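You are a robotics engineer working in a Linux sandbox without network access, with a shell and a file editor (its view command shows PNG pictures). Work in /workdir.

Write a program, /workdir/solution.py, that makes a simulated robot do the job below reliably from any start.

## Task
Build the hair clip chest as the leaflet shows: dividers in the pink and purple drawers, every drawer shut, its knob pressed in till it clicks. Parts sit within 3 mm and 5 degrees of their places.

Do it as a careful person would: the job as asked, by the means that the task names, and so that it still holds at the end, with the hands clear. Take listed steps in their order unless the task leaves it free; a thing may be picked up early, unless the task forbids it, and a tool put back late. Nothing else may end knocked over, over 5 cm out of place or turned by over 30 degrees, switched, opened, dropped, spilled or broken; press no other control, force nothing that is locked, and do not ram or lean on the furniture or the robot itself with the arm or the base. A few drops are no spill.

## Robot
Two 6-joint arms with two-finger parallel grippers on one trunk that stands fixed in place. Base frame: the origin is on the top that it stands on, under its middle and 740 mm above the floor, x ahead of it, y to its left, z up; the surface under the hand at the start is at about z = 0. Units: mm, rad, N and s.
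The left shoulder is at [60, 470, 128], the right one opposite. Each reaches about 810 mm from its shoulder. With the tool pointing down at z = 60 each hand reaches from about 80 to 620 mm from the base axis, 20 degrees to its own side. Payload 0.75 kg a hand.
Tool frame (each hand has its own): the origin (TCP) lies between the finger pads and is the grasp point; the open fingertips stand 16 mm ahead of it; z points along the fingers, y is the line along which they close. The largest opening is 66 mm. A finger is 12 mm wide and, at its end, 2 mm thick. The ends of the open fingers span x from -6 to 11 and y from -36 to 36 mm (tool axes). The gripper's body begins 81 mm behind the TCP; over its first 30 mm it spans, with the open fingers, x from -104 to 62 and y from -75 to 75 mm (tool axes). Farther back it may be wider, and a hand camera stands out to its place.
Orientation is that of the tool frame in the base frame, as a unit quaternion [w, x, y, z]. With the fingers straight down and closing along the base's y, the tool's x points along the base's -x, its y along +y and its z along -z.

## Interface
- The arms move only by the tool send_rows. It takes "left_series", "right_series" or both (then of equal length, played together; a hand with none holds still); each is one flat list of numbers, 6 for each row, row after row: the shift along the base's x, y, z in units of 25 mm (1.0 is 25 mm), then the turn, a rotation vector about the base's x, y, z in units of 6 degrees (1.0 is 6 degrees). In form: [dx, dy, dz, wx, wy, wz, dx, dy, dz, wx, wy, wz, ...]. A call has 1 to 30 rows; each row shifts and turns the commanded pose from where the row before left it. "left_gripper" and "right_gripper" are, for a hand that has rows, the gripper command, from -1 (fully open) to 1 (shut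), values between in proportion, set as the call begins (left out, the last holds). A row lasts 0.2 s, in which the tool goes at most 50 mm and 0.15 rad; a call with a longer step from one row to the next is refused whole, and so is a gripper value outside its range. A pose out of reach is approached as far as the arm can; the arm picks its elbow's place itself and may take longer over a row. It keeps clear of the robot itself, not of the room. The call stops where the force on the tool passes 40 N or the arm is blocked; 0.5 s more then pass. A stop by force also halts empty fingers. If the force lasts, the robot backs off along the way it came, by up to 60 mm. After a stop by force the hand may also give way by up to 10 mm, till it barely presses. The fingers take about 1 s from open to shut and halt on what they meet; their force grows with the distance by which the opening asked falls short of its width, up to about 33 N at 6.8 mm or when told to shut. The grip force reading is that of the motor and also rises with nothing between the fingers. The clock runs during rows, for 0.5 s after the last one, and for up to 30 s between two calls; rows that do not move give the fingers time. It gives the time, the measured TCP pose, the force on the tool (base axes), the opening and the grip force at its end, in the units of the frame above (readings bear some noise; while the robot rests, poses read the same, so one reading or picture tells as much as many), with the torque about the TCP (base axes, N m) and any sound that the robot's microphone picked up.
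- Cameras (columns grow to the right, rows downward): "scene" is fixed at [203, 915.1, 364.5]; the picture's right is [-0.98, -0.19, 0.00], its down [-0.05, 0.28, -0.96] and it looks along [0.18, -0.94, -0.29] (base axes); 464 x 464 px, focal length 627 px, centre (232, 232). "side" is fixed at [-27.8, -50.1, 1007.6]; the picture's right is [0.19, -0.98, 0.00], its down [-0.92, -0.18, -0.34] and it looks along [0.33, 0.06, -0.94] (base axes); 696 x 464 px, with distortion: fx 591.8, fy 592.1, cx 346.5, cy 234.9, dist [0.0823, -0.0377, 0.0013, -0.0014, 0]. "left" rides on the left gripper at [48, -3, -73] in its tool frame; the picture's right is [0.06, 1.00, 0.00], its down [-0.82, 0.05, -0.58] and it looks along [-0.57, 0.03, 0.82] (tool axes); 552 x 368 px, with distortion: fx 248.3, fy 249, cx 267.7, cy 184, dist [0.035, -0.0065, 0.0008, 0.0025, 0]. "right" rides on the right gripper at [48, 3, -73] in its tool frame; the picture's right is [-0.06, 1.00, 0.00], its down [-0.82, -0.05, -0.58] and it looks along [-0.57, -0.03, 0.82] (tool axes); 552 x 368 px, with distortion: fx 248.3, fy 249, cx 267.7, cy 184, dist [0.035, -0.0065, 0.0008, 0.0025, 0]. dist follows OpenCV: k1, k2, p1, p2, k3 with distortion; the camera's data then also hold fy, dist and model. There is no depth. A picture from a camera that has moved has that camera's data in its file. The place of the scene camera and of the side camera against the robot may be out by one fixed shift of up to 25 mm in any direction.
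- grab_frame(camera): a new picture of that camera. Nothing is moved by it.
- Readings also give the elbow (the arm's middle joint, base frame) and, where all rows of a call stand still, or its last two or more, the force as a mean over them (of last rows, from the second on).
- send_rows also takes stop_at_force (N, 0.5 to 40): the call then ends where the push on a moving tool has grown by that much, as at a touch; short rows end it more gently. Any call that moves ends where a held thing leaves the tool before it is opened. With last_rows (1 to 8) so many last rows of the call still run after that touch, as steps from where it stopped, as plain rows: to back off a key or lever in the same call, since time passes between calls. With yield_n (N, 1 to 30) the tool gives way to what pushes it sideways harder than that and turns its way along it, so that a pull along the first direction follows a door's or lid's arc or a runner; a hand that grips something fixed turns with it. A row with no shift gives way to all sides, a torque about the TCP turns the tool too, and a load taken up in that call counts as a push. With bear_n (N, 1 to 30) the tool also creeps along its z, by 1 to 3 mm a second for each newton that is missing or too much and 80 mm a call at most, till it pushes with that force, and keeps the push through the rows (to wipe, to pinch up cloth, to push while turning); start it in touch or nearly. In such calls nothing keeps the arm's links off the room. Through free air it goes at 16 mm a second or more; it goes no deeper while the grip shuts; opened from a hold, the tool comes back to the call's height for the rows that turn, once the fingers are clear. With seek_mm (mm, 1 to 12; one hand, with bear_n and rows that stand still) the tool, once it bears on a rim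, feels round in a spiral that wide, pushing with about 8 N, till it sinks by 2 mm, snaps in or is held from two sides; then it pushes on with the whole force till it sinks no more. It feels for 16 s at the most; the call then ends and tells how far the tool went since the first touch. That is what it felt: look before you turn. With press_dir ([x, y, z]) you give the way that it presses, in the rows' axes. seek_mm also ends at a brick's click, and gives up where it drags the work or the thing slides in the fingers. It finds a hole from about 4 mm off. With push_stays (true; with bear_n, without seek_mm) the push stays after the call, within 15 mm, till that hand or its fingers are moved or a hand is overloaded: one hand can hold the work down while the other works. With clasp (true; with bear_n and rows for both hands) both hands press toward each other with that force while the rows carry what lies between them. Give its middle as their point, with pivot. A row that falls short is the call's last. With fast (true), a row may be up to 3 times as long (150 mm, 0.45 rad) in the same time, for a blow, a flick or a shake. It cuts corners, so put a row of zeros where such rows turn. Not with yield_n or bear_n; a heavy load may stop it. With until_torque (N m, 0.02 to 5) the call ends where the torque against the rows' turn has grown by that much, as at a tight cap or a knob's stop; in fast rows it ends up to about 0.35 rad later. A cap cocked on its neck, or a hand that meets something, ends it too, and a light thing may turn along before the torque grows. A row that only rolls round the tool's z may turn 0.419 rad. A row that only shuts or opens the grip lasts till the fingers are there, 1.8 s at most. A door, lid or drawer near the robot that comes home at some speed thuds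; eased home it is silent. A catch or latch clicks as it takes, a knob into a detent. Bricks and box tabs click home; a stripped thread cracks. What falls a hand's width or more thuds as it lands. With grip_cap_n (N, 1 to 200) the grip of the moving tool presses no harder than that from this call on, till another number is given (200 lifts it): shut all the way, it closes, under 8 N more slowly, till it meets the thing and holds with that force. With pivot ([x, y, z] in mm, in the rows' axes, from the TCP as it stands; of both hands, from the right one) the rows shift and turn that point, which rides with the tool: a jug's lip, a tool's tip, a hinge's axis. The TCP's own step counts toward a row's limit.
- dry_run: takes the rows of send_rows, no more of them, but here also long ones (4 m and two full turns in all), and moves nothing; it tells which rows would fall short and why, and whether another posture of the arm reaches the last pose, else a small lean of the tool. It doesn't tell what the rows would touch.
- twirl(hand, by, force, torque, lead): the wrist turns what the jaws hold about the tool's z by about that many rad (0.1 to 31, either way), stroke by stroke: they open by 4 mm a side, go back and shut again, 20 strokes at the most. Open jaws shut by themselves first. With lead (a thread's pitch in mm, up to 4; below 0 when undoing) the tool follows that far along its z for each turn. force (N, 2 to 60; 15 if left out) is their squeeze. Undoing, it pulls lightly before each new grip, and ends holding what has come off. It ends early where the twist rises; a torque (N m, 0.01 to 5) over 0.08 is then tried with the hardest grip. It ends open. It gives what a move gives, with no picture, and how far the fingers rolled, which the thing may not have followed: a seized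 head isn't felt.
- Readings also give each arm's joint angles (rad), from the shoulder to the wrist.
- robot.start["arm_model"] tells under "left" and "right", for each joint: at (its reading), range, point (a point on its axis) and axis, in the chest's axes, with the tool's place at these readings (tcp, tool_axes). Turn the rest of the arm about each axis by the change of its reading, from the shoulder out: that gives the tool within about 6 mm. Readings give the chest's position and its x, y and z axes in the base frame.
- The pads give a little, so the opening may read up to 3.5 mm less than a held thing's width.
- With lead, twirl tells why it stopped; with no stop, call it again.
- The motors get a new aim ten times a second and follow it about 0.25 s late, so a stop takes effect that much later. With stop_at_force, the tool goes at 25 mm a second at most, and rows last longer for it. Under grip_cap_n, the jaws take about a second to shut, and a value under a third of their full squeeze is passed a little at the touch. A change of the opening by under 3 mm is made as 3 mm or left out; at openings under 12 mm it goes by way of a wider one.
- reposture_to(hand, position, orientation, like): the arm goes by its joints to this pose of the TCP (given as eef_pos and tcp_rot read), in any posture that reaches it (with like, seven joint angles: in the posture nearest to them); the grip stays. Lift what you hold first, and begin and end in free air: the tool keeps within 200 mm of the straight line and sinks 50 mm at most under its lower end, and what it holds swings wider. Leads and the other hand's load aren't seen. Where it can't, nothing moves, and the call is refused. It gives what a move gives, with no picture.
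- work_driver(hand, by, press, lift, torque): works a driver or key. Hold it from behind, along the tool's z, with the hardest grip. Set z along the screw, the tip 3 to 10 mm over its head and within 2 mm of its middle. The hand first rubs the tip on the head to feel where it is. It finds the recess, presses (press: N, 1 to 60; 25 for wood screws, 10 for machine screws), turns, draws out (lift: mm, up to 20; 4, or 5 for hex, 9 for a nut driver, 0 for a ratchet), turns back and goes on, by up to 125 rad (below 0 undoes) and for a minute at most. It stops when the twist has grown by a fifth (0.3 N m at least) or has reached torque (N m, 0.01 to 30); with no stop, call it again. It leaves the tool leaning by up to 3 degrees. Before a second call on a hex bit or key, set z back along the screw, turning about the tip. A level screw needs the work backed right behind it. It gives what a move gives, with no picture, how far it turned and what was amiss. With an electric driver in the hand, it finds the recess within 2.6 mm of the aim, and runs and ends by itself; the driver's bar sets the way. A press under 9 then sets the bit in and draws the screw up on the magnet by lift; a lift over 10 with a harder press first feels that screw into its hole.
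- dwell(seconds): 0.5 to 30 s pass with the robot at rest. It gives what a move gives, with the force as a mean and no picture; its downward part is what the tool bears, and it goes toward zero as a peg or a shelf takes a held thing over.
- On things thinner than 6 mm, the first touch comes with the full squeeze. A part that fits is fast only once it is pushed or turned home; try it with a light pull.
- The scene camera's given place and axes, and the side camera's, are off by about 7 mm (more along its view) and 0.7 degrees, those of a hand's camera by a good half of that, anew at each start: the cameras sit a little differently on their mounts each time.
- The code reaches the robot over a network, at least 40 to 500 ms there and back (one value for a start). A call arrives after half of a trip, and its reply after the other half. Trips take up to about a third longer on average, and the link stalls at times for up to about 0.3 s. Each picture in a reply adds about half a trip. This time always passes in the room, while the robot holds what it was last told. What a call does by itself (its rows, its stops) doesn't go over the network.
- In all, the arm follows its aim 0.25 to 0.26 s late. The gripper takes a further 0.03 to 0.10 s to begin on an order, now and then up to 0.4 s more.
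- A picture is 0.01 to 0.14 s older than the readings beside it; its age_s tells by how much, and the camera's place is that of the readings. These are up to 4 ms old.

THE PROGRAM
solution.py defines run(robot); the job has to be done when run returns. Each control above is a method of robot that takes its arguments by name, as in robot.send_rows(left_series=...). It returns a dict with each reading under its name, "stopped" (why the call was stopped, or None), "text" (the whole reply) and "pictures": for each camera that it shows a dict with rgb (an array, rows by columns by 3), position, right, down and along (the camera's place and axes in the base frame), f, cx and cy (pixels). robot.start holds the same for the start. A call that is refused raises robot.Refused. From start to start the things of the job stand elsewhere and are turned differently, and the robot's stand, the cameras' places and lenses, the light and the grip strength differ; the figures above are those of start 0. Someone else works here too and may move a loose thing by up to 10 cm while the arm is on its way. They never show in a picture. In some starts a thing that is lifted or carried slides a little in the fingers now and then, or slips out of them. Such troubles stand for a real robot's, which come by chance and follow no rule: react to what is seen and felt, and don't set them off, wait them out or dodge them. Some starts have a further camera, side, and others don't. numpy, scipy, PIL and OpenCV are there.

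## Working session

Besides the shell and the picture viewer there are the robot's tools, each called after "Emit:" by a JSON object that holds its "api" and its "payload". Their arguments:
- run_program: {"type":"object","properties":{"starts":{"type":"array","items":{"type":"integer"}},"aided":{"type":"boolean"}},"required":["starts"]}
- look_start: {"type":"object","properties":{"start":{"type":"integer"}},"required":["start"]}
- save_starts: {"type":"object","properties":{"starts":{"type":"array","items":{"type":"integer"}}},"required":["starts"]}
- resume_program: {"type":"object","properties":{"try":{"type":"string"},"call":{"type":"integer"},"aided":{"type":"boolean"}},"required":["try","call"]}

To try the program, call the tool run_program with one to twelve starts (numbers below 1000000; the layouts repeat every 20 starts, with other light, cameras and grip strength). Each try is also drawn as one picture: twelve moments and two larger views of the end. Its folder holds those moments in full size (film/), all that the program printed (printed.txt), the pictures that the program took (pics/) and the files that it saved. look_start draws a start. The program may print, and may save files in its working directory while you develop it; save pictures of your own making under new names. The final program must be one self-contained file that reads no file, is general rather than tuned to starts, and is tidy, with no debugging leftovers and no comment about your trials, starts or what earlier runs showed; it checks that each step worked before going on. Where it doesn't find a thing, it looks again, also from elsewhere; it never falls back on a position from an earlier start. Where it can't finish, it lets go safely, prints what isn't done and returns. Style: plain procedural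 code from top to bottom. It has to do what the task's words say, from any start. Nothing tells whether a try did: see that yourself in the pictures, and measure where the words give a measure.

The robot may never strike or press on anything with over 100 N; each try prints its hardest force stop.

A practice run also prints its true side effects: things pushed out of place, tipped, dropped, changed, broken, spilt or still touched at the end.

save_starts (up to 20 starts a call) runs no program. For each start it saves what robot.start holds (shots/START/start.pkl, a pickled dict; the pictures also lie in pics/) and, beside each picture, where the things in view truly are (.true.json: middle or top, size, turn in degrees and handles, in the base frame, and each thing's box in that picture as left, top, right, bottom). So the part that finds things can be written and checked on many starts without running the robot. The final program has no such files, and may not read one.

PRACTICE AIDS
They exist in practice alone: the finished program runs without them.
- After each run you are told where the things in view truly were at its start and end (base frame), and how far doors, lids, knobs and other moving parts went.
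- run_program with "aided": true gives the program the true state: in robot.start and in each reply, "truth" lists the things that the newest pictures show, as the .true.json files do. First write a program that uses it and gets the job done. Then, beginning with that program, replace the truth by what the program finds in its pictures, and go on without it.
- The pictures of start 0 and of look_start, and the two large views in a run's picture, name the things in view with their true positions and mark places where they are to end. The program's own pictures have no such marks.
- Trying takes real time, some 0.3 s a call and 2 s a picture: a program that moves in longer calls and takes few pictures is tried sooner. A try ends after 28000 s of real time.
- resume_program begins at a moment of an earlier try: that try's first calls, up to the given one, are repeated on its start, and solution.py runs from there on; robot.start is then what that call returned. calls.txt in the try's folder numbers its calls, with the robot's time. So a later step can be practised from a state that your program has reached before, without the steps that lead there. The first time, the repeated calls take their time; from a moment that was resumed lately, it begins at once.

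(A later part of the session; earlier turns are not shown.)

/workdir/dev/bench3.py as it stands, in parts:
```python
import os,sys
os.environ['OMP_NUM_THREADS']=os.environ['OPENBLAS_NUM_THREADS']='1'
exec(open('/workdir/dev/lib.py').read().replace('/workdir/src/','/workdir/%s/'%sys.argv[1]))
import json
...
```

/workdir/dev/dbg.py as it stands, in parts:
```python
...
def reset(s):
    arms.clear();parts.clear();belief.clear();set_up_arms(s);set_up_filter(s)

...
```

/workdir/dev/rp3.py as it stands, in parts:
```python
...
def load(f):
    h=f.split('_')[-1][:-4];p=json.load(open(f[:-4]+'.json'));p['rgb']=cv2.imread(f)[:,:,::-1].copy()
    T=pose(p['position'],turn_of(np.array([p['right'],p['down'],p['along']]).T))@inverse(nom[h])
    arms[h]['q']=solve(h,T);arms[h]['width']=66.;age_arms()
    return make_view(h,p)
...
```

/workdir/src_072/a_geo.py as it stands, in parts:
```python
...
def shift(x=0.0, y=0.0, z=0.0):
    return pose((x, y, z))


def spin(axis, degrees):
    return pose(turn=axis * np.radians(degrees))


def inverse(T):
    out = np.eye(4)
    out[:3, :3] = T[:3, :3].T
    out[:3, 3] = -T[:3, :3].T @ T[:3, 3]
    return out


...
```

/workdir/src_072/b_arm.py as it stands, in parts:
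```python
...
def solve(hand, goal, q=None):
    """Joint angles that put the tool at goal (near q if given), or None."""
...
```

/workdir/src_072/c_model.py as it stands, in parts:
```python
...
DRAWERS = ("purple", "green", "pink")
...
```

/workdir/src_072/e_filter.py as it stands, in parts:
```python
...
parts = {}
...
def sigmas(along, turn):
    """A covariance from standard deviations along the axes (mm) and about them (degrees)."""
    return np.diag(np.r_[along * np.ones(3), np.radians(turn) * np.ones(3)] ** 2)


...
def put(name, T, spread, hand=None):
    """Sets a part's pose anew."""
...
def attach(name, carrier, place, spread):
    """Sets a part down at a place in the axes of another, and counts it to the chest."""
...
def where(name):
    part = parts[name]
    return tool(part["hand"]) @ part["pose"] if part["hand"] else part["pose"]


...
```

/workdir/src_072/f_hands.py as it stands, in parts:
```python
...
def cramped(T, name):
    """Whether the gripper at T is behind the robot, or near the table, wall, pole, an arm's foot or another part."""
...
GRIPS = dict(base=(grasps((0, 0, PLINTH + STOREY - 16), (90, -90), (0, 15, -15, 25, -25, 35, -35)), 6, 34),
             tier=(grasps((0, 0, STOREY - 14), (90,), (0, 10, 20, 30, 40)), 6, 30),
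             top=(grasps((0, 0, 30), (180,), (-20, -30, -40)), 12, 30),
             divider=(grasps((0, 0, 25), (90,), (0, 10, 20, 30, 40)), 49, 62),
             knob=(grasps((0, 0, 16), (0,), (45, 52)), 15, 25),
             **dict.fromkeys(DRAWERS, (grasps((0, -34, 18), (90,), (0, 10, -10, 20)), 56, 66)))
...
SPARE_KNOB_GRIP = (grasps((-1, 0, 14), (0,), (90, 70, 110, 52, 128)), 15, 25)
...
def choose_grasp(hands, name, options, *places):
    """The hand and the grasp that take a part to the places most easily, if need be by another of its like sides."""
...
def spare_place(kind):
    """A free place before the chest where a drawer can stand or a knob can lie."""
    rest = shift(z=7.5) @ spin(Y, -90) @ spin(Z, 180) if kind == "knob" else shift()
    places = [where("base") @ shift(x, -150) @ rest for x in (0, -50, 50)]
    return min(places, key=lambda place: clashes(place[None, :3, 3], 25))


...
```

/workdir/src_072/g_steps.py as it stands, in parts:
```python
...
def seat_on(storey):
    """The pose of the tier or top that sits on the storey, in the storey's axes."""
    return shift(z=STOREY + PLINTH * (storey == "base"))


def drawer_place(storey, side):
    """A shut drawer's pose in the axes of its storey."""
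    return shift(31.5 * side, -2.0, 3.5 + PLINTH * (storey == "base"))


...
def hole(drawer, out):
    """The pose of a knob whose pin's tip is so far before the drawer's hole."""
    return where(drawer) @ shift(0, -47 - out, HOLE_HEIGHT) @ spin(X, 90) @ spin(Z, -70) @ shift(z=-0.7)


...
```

```bash
cd /workdir && python3 dev/pics.py 075_start255 666 667 670 690 692 700 710 762; sed -n '612,645p' runs/075_start255/calls.txt | cut -c1-90 | awk '{printf "%s %s %s; ",$1,$2,$4}'; echo; sed -n 345,440p src/f_hands.py; grep -n -A22 "^def cramped\|^def near_foot" src/*.py | cut -d- -f3- | cut -c1-140
```

```text
612 1248.0 grab_frame; 613 1250.2 send_rows; 614 1252.3 send_rows; 615 1252.6 grab_frame; 616 1254.9 send_rows; 617 1256.5 send_rows; 618 1260.9 send_rows; 619 1262.2 send_rows; 620 1263.6 send_rows; 621 1265.0 send_rows; 622 1266.5 send_rows; 623 1269.0 send_rows; 624 1271.7 send_rows; 625 1273.9 send_rows; 626 1278.3 send_rows; 627 1285.4 send_rows; 628 1290.8 send_rows; 629 1293.5 send_rows; 630 1294.9 send_rows; 631 1297.7 send_rows; 632 1303.7 send_rows; 633 1305.5 send_rows; 634 1305.7 grab_frame; 635 1309.5 send_rows; 636 1309.8 grab_frame; 637 1312.4 send_rows; 638 1313.3 reposture_to; 639 1315.1 send_rows; 640 1316.0 reposture_to; 641 1320.4 send_rows; 642 1323.0 send_rows; 643 1327.2 send_rows; 644 1327.4 grab_frame; 645 1330.6 send_rows; 


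def look_from_beside(robot, name):
    """Makes sure which way a tipped drawer faces."""
    T = where(name)
    middle, facing = carry(T, (0, 0, DRAWER_HEIGHT / 2)), T[:3, 1 if T[2, 2] < -0.7 else 2]
    aside = np.copysign(80, -facing[0] * facing[1]) * Y
    for point in (middle + aside, middle - aside):
        view = look_down(robot, "left" if middle[1] > 100 else "right", point, 200)
        if view and share_in_view(view, name) > 0.7:
            note(view, name, 0, measure(view, name))
            choose_rest(view, name)
            return


def shift_aside(robot, name):
    """Takes a drawer or a knob any way that it can be reached, and puts it down in the open."""
    hand = None
    if parts[name]["kind"] in DRAWERS:
        if where(name)[2, 2] < 0.7:
            look_from_beside(robot, name)
        hand, grip, place = plan_regrasp(name)
    elif parts[name]["kind"] == "knob":
        place = spare_place("knob")
        hand, G = choose_grasp(arms, name, SPARE_KNOB_GRIP[0], place)
        grip = (G, *SPARE_KNOB_GRIP[1:])
    if hand is None:
        raise Trouble(name + " is out of reach")
    log('  aside', name, hand, where(name)[:3].ravel(), place[:3].ravel(), grip[1])
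    pick(robot, hand, name, *grip)
    parts[name]["origin"] = place
    set_down(robot, hand)


def fetch(robot, hand, kind, *places):
    """Finds a part of the kind that is to go to the places, picks it up and lifts it clear, unless the hand holds one."""
    options, width, opening = GRIPS[kind]
    for other in arms:
        if held(other) and (other != hand or not any((G == parts[held(hand)]["grasp"]).all() for G, _ in options)):
            set_down(robot, other)
    for _ in range(4):
        if held(hand):
            return held(hand)
        name = find(robot, hand, kind)
        G = choose_grasp([hand], name, options, *places)[1]
        try:
            if G is None:
                raise Blocked("there is no room for the hand at " + name)
            pick(robot, hand, name, G, width, opening)
        except Blocked:
            shift_aside(robot, name)
    if not held(hand):
        raise Trouble("no " + kind + " part can be taken")
    return held(hand)


def holding(name, place):
    """The tool pose that has the held part at the place."""
    return place @ inverse(parts[name]["pose"])


def offset(name, place, point=(0, 0, 0)):
    """How far a point of the part is from where the place has it, in the place's axes."""
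    return carry(inverse(place) @ where(name), point) - point


def line_up(robot, hand, name, mouth, way, side_step, point=(0, 0, 0)):
    """Brings the held part just before the mouth of its seat, or a step to the side of that.

    way is the direction that leads in, in the part's axes. Returns a function that gives the tool's pose with the
    part so many mm in.
    """
    aside = 0.7 * np.array(side_step) @ [axis for axis in (X, Y, Z) if abs(axis @ way) < 0.5]
    settle(robot, hand, holding(name, mouth @ pose(aside - 2.5 * way)), 0.45, carry(parts[name]["pose"], point))
    before, stand = tool(hand), offset(name, mouth, point)
    log('  before', stand, turn_of(inverse(mouth) @ where(name)) * 57.3, aside)
    miss = stand - aside + 2.5 * way
    if norm(miss - way * max(0.0, miss @ way)) > 4.5:
        raise Trouble(name + " can't be lined up")
    return lambda depth: pose(mouth[:3, :3] @ (aside + depth * way - stand)) @ before


def work_in(robot, hand, name, at, way, watch, eye=None, point=(0, 0, 0), push=5.5, depth=2.2, force=0):
    """Pushes the held part into its seat, at least by the depth; at() is its pose at the mouth.

    Before each push the camera of the hand named eye measures the parts to watch.
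    """
    for side_step in SIDE_STEPS:
        if name in sight_all(robot, eye or hand, *watch):
            raise Trouble(name + " is not where it was")
        along, load = line_up(robot, hand, name, at(), way, side_step, point), force * at()[:3, :3] @ way
        press(robot, hand, tool(hand), along(push))
        log('  pressed', offset(name, at(), point))
        if force:
            bear(robot, hand, arms[hand]["q"], 0 * load, load)
            log('  borne', offset(name, at(), point))
src/f_hands.py:28:def cramped(T, name):
    """Whether the gripper at T is behind the robot, or near the table, wall, pole, an arm's foot or another part."""
    points = carry(T, BODY)
    near_room = (points < (-20, WALL_Y + 10, 13)).any(1)
    near_pole = np.linalg.norm(points[:, :2], axis=1) < np.where(points[:, 2] < 120, 66, 25)
    near_foot = T[2, 3] < 100 and any(norm(T[:2, 3] - arm["places"][0][:2]) < 145 for arm in arms.values())
    return near_room.any() or near_pole.any() or near_foot or clashes(points, np.array([12, 12, 4]), name)


def stop_leaning(robot, hand):
    """Takes the hand off the chest if it holds that down."""
    arm = arms[hand]
    if arm["leaning"] is not None:
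        push, arm["leaning"] = arm["leaning"], None
        bear(robot, hand, arm["q"], push, 0 * push)
        move(robot, hand, shift(z=35) @ tool(hand), pace=10)


def travel(robot, hand, goal):
    """Rises till all is clear, crosses by the joints so that the wrist turns the way it can, and comes down to the goal."""
    stop_leaning(robot, hand)
    here, name = tool(hand), held(hand)
    points = np.vstack([BODY, *finger_points(FINGER_HULLS[0], arms[hand]["width"])]
```

View /workdir/v/a.jpg

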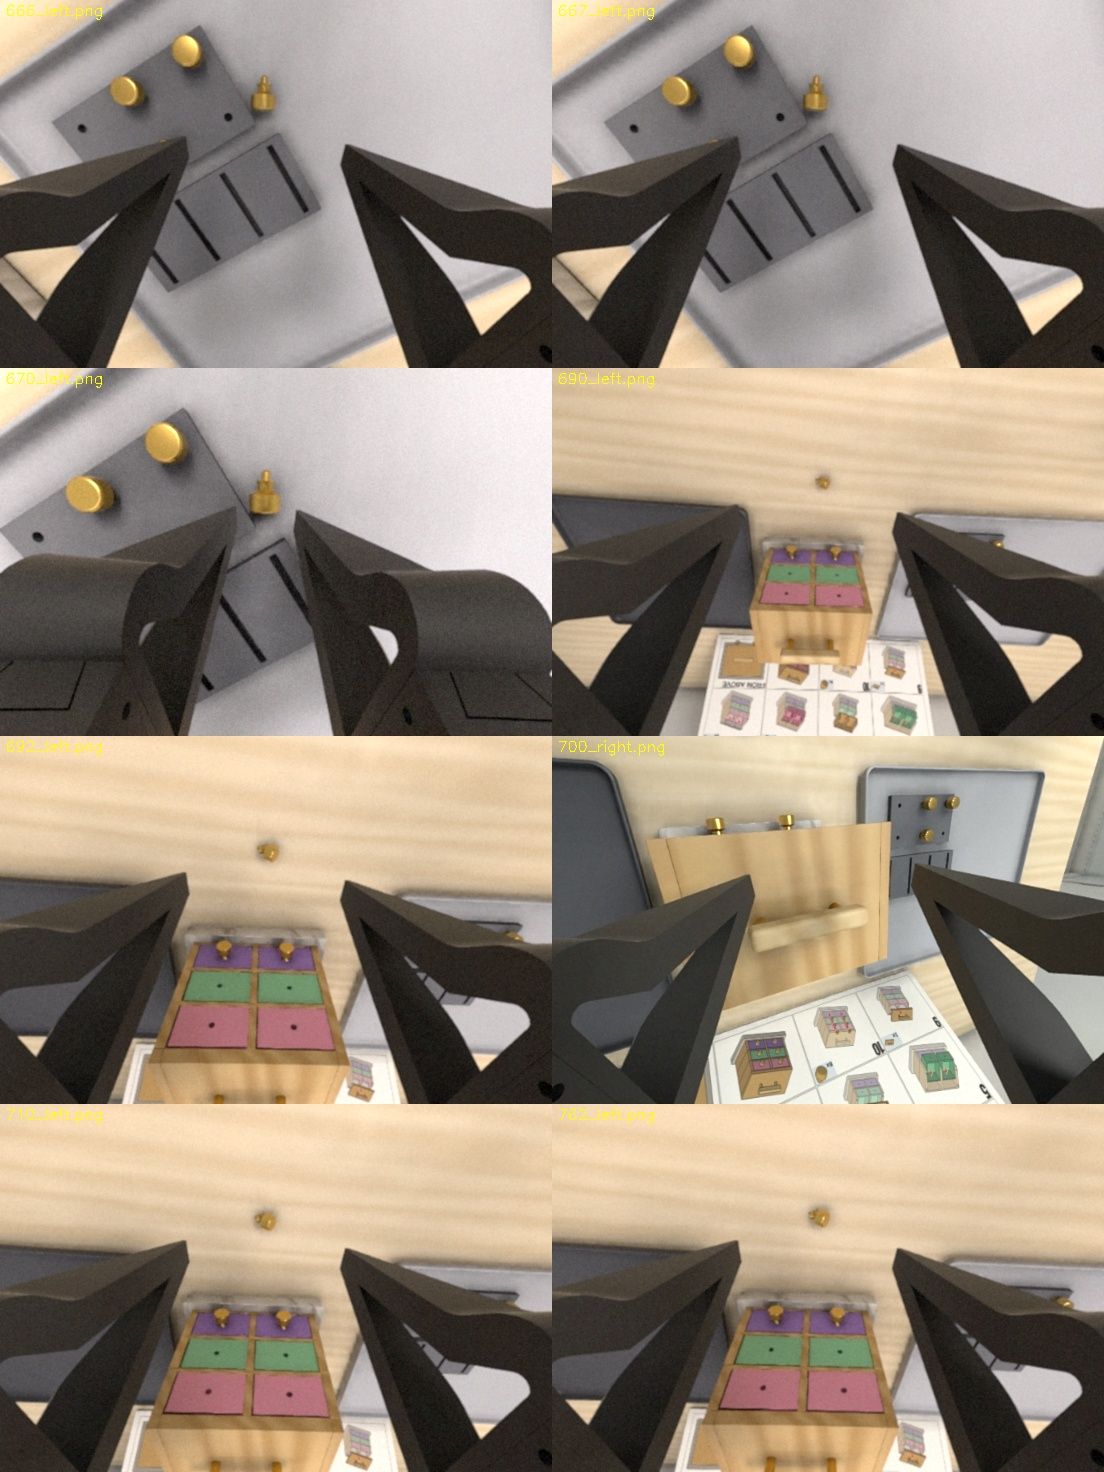

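```bash
cd /workdir && cat > dev/knobmap.py <<'E'
import os,sys
os.environ['OMP_NUM_THREADS']=os.environ['OPENBLAS_NUM_THREADS']='1'
exec(open('/workdir/dev/lib.py').read())
log=note=lambda *a:None
reset(pickle.load(open('/workdir/shots/195/start.pkl','rb')))
def chest(T):
    put('base',T,sigmas(1,1));parts['base']['built']=True
    st='base';k=0
    for col,nx in zip(DRAWERS,('tier 1','tier 2','top')):
        for i,side in enumerate((-1,1)):
            d='%s %d'%(col,i+1);attach(d,st,drawer_place(st,side),sigmas(1,1))
            if k<5: k+=1;attach('knob %d'%k,d,inverse(where(d))@hole(d,-4.9),sigmas(1,1))
        attach(nx,st,seat_on(st),sigmas(1,1));st=nx
chest(eval(sys.argv[1]))
rest=shift(z=7.5) @ spin(Y, -90) @ spin(Z, 180)
for x,y,turn in eval(sys.argv[2]):
    row=''
    for a in range(-60,61,15):
        put('knob 6',where('base')@shift(x,y)@spin(Z,turn+a)@rest,sigmas(1,1))
        r='G' if choose_grasp(['left'],'knob 6',GRIPS['knob'][0],hole('pink 1',0))[1] is not None else '.'
        if r=='.' and choose_grasp(arms,'knob 6',SPARE_KNOB_GRIP[0],spare_place('knob'))[0]: r='s'
        row+=r
    P=where('base')@shift(x,y)@spin(Z,turn)@rest
    down=''
    for h in arms:
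        down+=' '+''.join('o' if not cramped(P@G,'knob 6') and solve(h,P@G) is not None else '-' for G,_ in SPARE_KNOB_GRIP[0])
    print((x,y,turn),P[:2,3].round(),row,down,flush=True)
E
C='[(0,-150,0),(-50,-150,0),(50,-150,0),(0,-175,0),(-50,-175,0),(-100,-175,0),(-100,-150,0),(-50,-190,0),(-100,-190,0),(0,-150,25),(-50,-165,25),(-100,-175,25)]'
(python3 dev/knobmap.py 'shift(345,4)@spin(Z,-89)' "$C" > v/k1.txt 2>&1 &); python3 dev/knobmap.py 'shift(335,-55)@spin(Z,-105)' "$C" > v/k2.txt 2>&1; while pgrep -f knobmap.py >/dev/null; do sleep 2; done; cat v/k1.txt; echo; cat v/k2.txt; grep -n -A32 "^def set_down" src/f_hands.py | cut -d- -f2- | cut -c1-135
```

```text
(0, -150, 0) [195.   1.] .ss.GsG..  ooooo ooo-o
(-50, -150, 0) [194.  51.] sssGG.GGs  ooooo o-o-o
(50, -150, 0) [196. -49.] ss..GsG.s  oooo- ooooo
(0, -175, 0) [170.   1.] ..sGGsGs.  ooooo ooo-o
(-50, -175, 0) [169.  51.] .sGGGsGGs  ooooo o-o-o
(-100, -175, 0) [168. 101.] sGGGGsGGs  ooooo o-o-o
(-100, -150, 0) [193. 101.] sGGGG.GGG  ooooo --o-o
(-50, -190, 0) [154.  51.] ssGGGsGss  ooooo o-o-o
(-100, -190, 0) [153. 101.] sGGGGsGss  ooooo o-o-o
(0, -150, 25) [195.   1.] s.GssG..s  oo-o- oo---
(-50, -165, 25) [179.  51.] .GGssGGss  oo-o- o----
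(-100, -175, 25) [168. 101.] GGGsGGGss  oooo- o-o--

(0, -150, 0) [190. -16.] s..sGGsG.  oooo- ooo-o
(-50, -150, 0) [203.  32.] ...GGG.GG  ooooo o-o-o
(50, -150, 0) [177. -64.] ..s.GGs..  oooo- ooooo
(0, -175, 0) [166. -10.] s..GGGss.  ooooo ooo-o
(-50, -175, 0) [179.  39.] .sGGGGsGG  ooooo o-o-o
(-100, -175, 0) [192.  87.] sGGGGGsGG  ooooo o-o-o
(-100, -150, 0) [216.  80.] .GGGGGssG  ooooo o-o-o
(-50, -190, 0) [164.  42.] ssGGGGsGG  ooooo o-o-o
(-100, -190, 0) [177.  91.] sGGGGGsGG  ooooo o-o-o
(0, -150, 25) [190. -16.] .sGGsG...  oo-o- oo---
(-50, -165, 25) [189.  36.] .GGGssGss  oo-o- o----
(-100, -175, 25) [192.  87.] GGGGssGGG  oooo- o-o--
449:def set_down(robot, hand):
    """Puts the held part down: a knob in the open, any other at its origin."""
    name = held(hand)
    place = spare_place("knob") if parts[name]["kind"] == "knob" else parts[name]["origin"]
    goal = place @ parts[name]["grasp"]
    goal[2, 3] += max(0.0, place[2, 3] - (goal @ parts[name]["pose"])[2, 3])
    make_way(robot, hand, place[:3, 3])
    travel(robot, hand, shift(z=30) @ goal)
    press(robot, hand, shift(z=30) @ goal, goal, pace=5)
    set_grip(robot, hand, min(66, arms[hand]["width"] + 18))
    put(name, place, sigmas(3, 3))
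    lose(name)
    move(robot, hand, tool(hand) @ shift(z=-50), pace=10)


def back_out(robot, hand):
    """Notes a dropped part, leaves the work the way the hand came, and makes sure of the arm's command."""
    arm, name = arms[hand], held(hand)
    way_out, arm["way_out"] = arm["way_out"], []
    if name:
        take_readings(robot.dwell(seconds=1))
    if name and not grip_holds(hand):
        lose(name)
        suspect(parts[name]["kind"])
    if arm["leaning"] is None:
        move(robot, hand, *way_out or [shift(z=15) @ tool(hand)], pace=8)
        take_command(robot, hand)


def recover(robot, afresh):
    """After trouble: backs both hands out, trusts the filter less, and puts held parts down to begin afresh."""
    for hand in arms:
        distrust(hand, 0.003)
```

```bash
cd /workdir && python3 - <<'E'
p='src/f_hands.py';s=open(p).read()
a='''    rest = shift(z=7.5) @ spin(Y, -90) @ spin(Z, 180) if kind == "knob" else shift()
    places = [where("base") @ shift(x, -150) @ rest for x in (0, -50, 50)]
'''
b='''    # A knob may roll round as it is let go, so the hand needs more room there.
    rest = shift(-60, -40, 7.5) @ spin(Y, -90) @ spin(Z, 180) if kind == "knob" else shift()
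    places = [where("base") @ shift(x, -150) @ rest for x in (0, -50, 50)]
'''
assert a in s;open(p,'w').write(s.replace(a,b))
s=open('dev/knobmap.py').read().replace('range(-60,61,15)','range(-63,64,7)');open('dev/knobmap.py','w').write(s)
E
C='[(-60,-190,0),(-80,-185,0),(-110,-190,0)]'
(for T in 'shift(345,4)@spin(Z,-89)' 'shift(357,2)@spin(Z,-94)'; do python3 dev/knobmap.py "$T" "$C"; done > v/k1.txt 2>&1 &); for T in 'shift(335,-55)@spin(Z,-105)' 'shift(336,-3)@spin(Z,-88)'; do python3 dev/knobmap.py "$T" "$C"; done > v/k2.txt 2>&1; sleep 8; while pgrep -f knobmap.py >/dev/null; do sleep 2; done; cat v/k1.txt v/k2.txt
```

```text
(-60, -190, 0) [154.  61.] ssssGGGGGGsssGGssss  ooooo o-o-o
(-80, -185, 0) [159.  81.] sssGGGGGGGsssGGGsss  ooooo o-o-o
(-110, -190, 0) [153. 111.] sGGGGGGGGGsssGGssss  ooooo --o-o
(-60, -190, 0) [172.  75.] ssssGGGGGGGsssGGGGG  ooooo o-o-o
(-80, -185, 0) [178.  95.] sssGGGGGGGGsssGGGGG  ooooo o-o-o
(-110, -190, 0) [175. 125.] sGGGGGGGGGGGssGGGGG  ooooo --o-o
(-60, -190, 0) [167.  52.] ssssGGGGGGGGsssGGGG  ooooo o-o-o
(-80, -185, 0) [177.  70.] sssGGGGGGGGGssssGGG  ooooo o-o-o
(-110, -190, 0) [180. 100.] sGGGGGGGGGGGGsssGGG  ooooo --o-o
(-60, -190, 0) [144.  50.] s.ssGGGGGsssGGsssss  ooooo o-o-o
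(-80, -185, 0) [148.  70.] sssGGGGGGssssGGssss  ooooo o-o-o
(-110, -190, 0) [142. 100.] sGGGGGGGGGssGGsssss  ooooo o-o-o
```

```bash
cd /workdir && python3 - <<'E'
p='src/f_hands.py';s=open(p).read()
a='shift(-60, -40, 7.5) @ spin(Y, -90)'
b='shift(-80, -35, 7.5) @ spin(Z, -18) @ spin(Y, -90)'
assert a in s;open(p,'w').write(s.replace(a,b))
E
C='[(-80,-185,-18),(-130,-185,-18),(-30,-185,-18)]'
(for T in 'shift(345,4)@spin(Z,-89)' 'shift(357,2)@spin(Z,-94)'; do python3 dev/knobmap.py "$T" "$C"; done > v/k1.txt 2>&1 &); for T in 'shift(335,-55)@spin(Z,-105)' 'shift(336,-3)@spin(Z,-88)'; do python3 dev/knobmap.py "$T" "$C"; done > v/k2.txt 2>&1; sleep 8; while pgrep -f knobmap.py >/dev/null; do sleep 2; done; cat v/k1.txt v/k2.txt; python3 dev/final.py && cp solution.py final_076.py && rm -rf src_076 && cp -r src src_076 && diff solution.py final_072.py
```

```text
(-80, -185, -18) [159.  81.] sssssGGGGGGGsssGGGG  oooo- o-o--
(-130, -185, -18) [158. 131.] ssGGGGGGGGGGGssGGGs  ooooo --o-o
(-30, -185, -18) [160.  31.] ssss...sGGGGsssGGGs  ooooo ooo-o
(-80, -185, -18) [178.  95.] sssssGGGGGGGGGsssGG  ooooo o-o-o
(-130, -185, -18) [182. 145.] ssGGGGGGGGGGGGsssGG  ooooo --o-o
(-30, -185, -18) [175.  45.] ssssssssGGGGGsssGGG  ooooo o-o-o
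(-80, -185, -18) [177.  70.] sssssGGGGGGGGGGsssG  oooo- o-o--
(-130, -185, -18) [190. 118.] ssGGGGGGGGGGGGGGssG  ooooo --o-o
(-30, -185, -18) [164.  22.] ssssss.sGGGGGGssssG  oo-o- oo---
(-80, -185, -18) [148.  70.] sssssGGGGGGGsssGGss  oo-o- o----
(-130, -185, -18) [147. 120.] ssGGGGGGGGGGGssGGss  oooo- --o--
(-30, -185, -18) [150.  21.] s......sGGGGsssGsss  -o-o- -o---
unused top ['run']
2113 lines; longest 125
1478,1479c1478
<     # A knob may roll round as it is let go, so the hand needs more room there.
<     rest = shift(-80, -35, 7.5) @ spin(Z, -18) @ spin(Y, -90) @ spin(Z, 180) if kind == "knob" else shift()
---
>     rest = shift(z=7.5) @ spin(Y, -90) @ spin(Z, 180) if kind == "knob" else shift()
```

```bash
cd /workdir && C='[(-80,-185,-6),(-80,-185,-10),(-90,-180,-10)]'
(for T in 'shift(345,4)@spin(Z,-89)' 'shift(357,2)@spin(Z,-94)'; do python3 dev/knobmap.py "$T" "$C"; done > v/k1.txt 2>&1 &); for T in 'shift(335,-55)@spin(Z,-105)' 'shift(336,-3)@spin(Z,-88)'; do python3 dev/knobmap.py "$T" "$C"; done > v/k2.txt 2>&1; sleep 8; while pgrep -f knobmap.py >/dev/null; do sleep 2; done; cat v/k1.txt v/k2.txt
```

```text
(-80, -185, -6) [159.  81.] sssGGGGGGGGsssGGGss  ooooo o-o-o
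(-80, -185, -10) [159.  81.] ssssGGGGGGGsssGGGss  ooooo o-o-o
(-90, -180, -10) [163.  91.] sssGGGGGGGGGssGGGGs  ooooo o-o-o
(-80, -185, -6) [178.  95.] sssGGGGGGGGGsssGGGG  ooooo o-o-o
(-80, -185, -10) [178.  95.] ssssGGGGGGGGGssGGGG  ooooo o-o-o
(-90, -180, -10) [184. 104.] sssGGGGGGGGGGsssGGG  ooooo --o-o
(-80, -185, -6) [177.  70.] sssGGGGGGGGGGsssGGG  ooooo o-o-o
(-80, -185, -10) [177.  70.] ssssGGGGGGGGGGsssGG  oooo- o-o--
(-90, -180, -10) [184.  79.] sssGGGGGGGGGGGsssGG  ooooo o-o-o
(-80, -185, -6) [148.  70.] sssGGGGGGGsssGGGsss  ooooo o-o-o
(-80, -185, -10) [148.  70.] ssssGGGGGGGsssGGsss  oo-o- o----
(-90, -180, -10) [153.  81.] sssGGGGGGGGsssGGGss  oooo- o-o--
```

```bash
cd /workdir && sed -i 's/shift(-80, -35, 7.5) @ spin(Z, -18) @/shift(-80, -35, 7.5) @ spin(Z, -6) @/' src/f_hands.py && python3 dev/final.py && cp solution.py final_076.py && rm -rf src_076 && cp -r src src_076 && diff solution.py final_072.py; python3 -c "import solution"
```

```text
unused top ['run']
2113 lines; longest 125
1478,1479c1478
<     # A knob may roll round as it is let go, so the hand needs more room there.
<     rest = shift(-80, -35, 7.5) @ spin(Z, -6) @ spin(Y, -90) @ spin(Z, 180) if kind == "knob" else shift()
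---
>     rest = shift(z=7.5) @ spin(Y, -90) @ spin(Z, 180) if kind == "knob" else shift()
```

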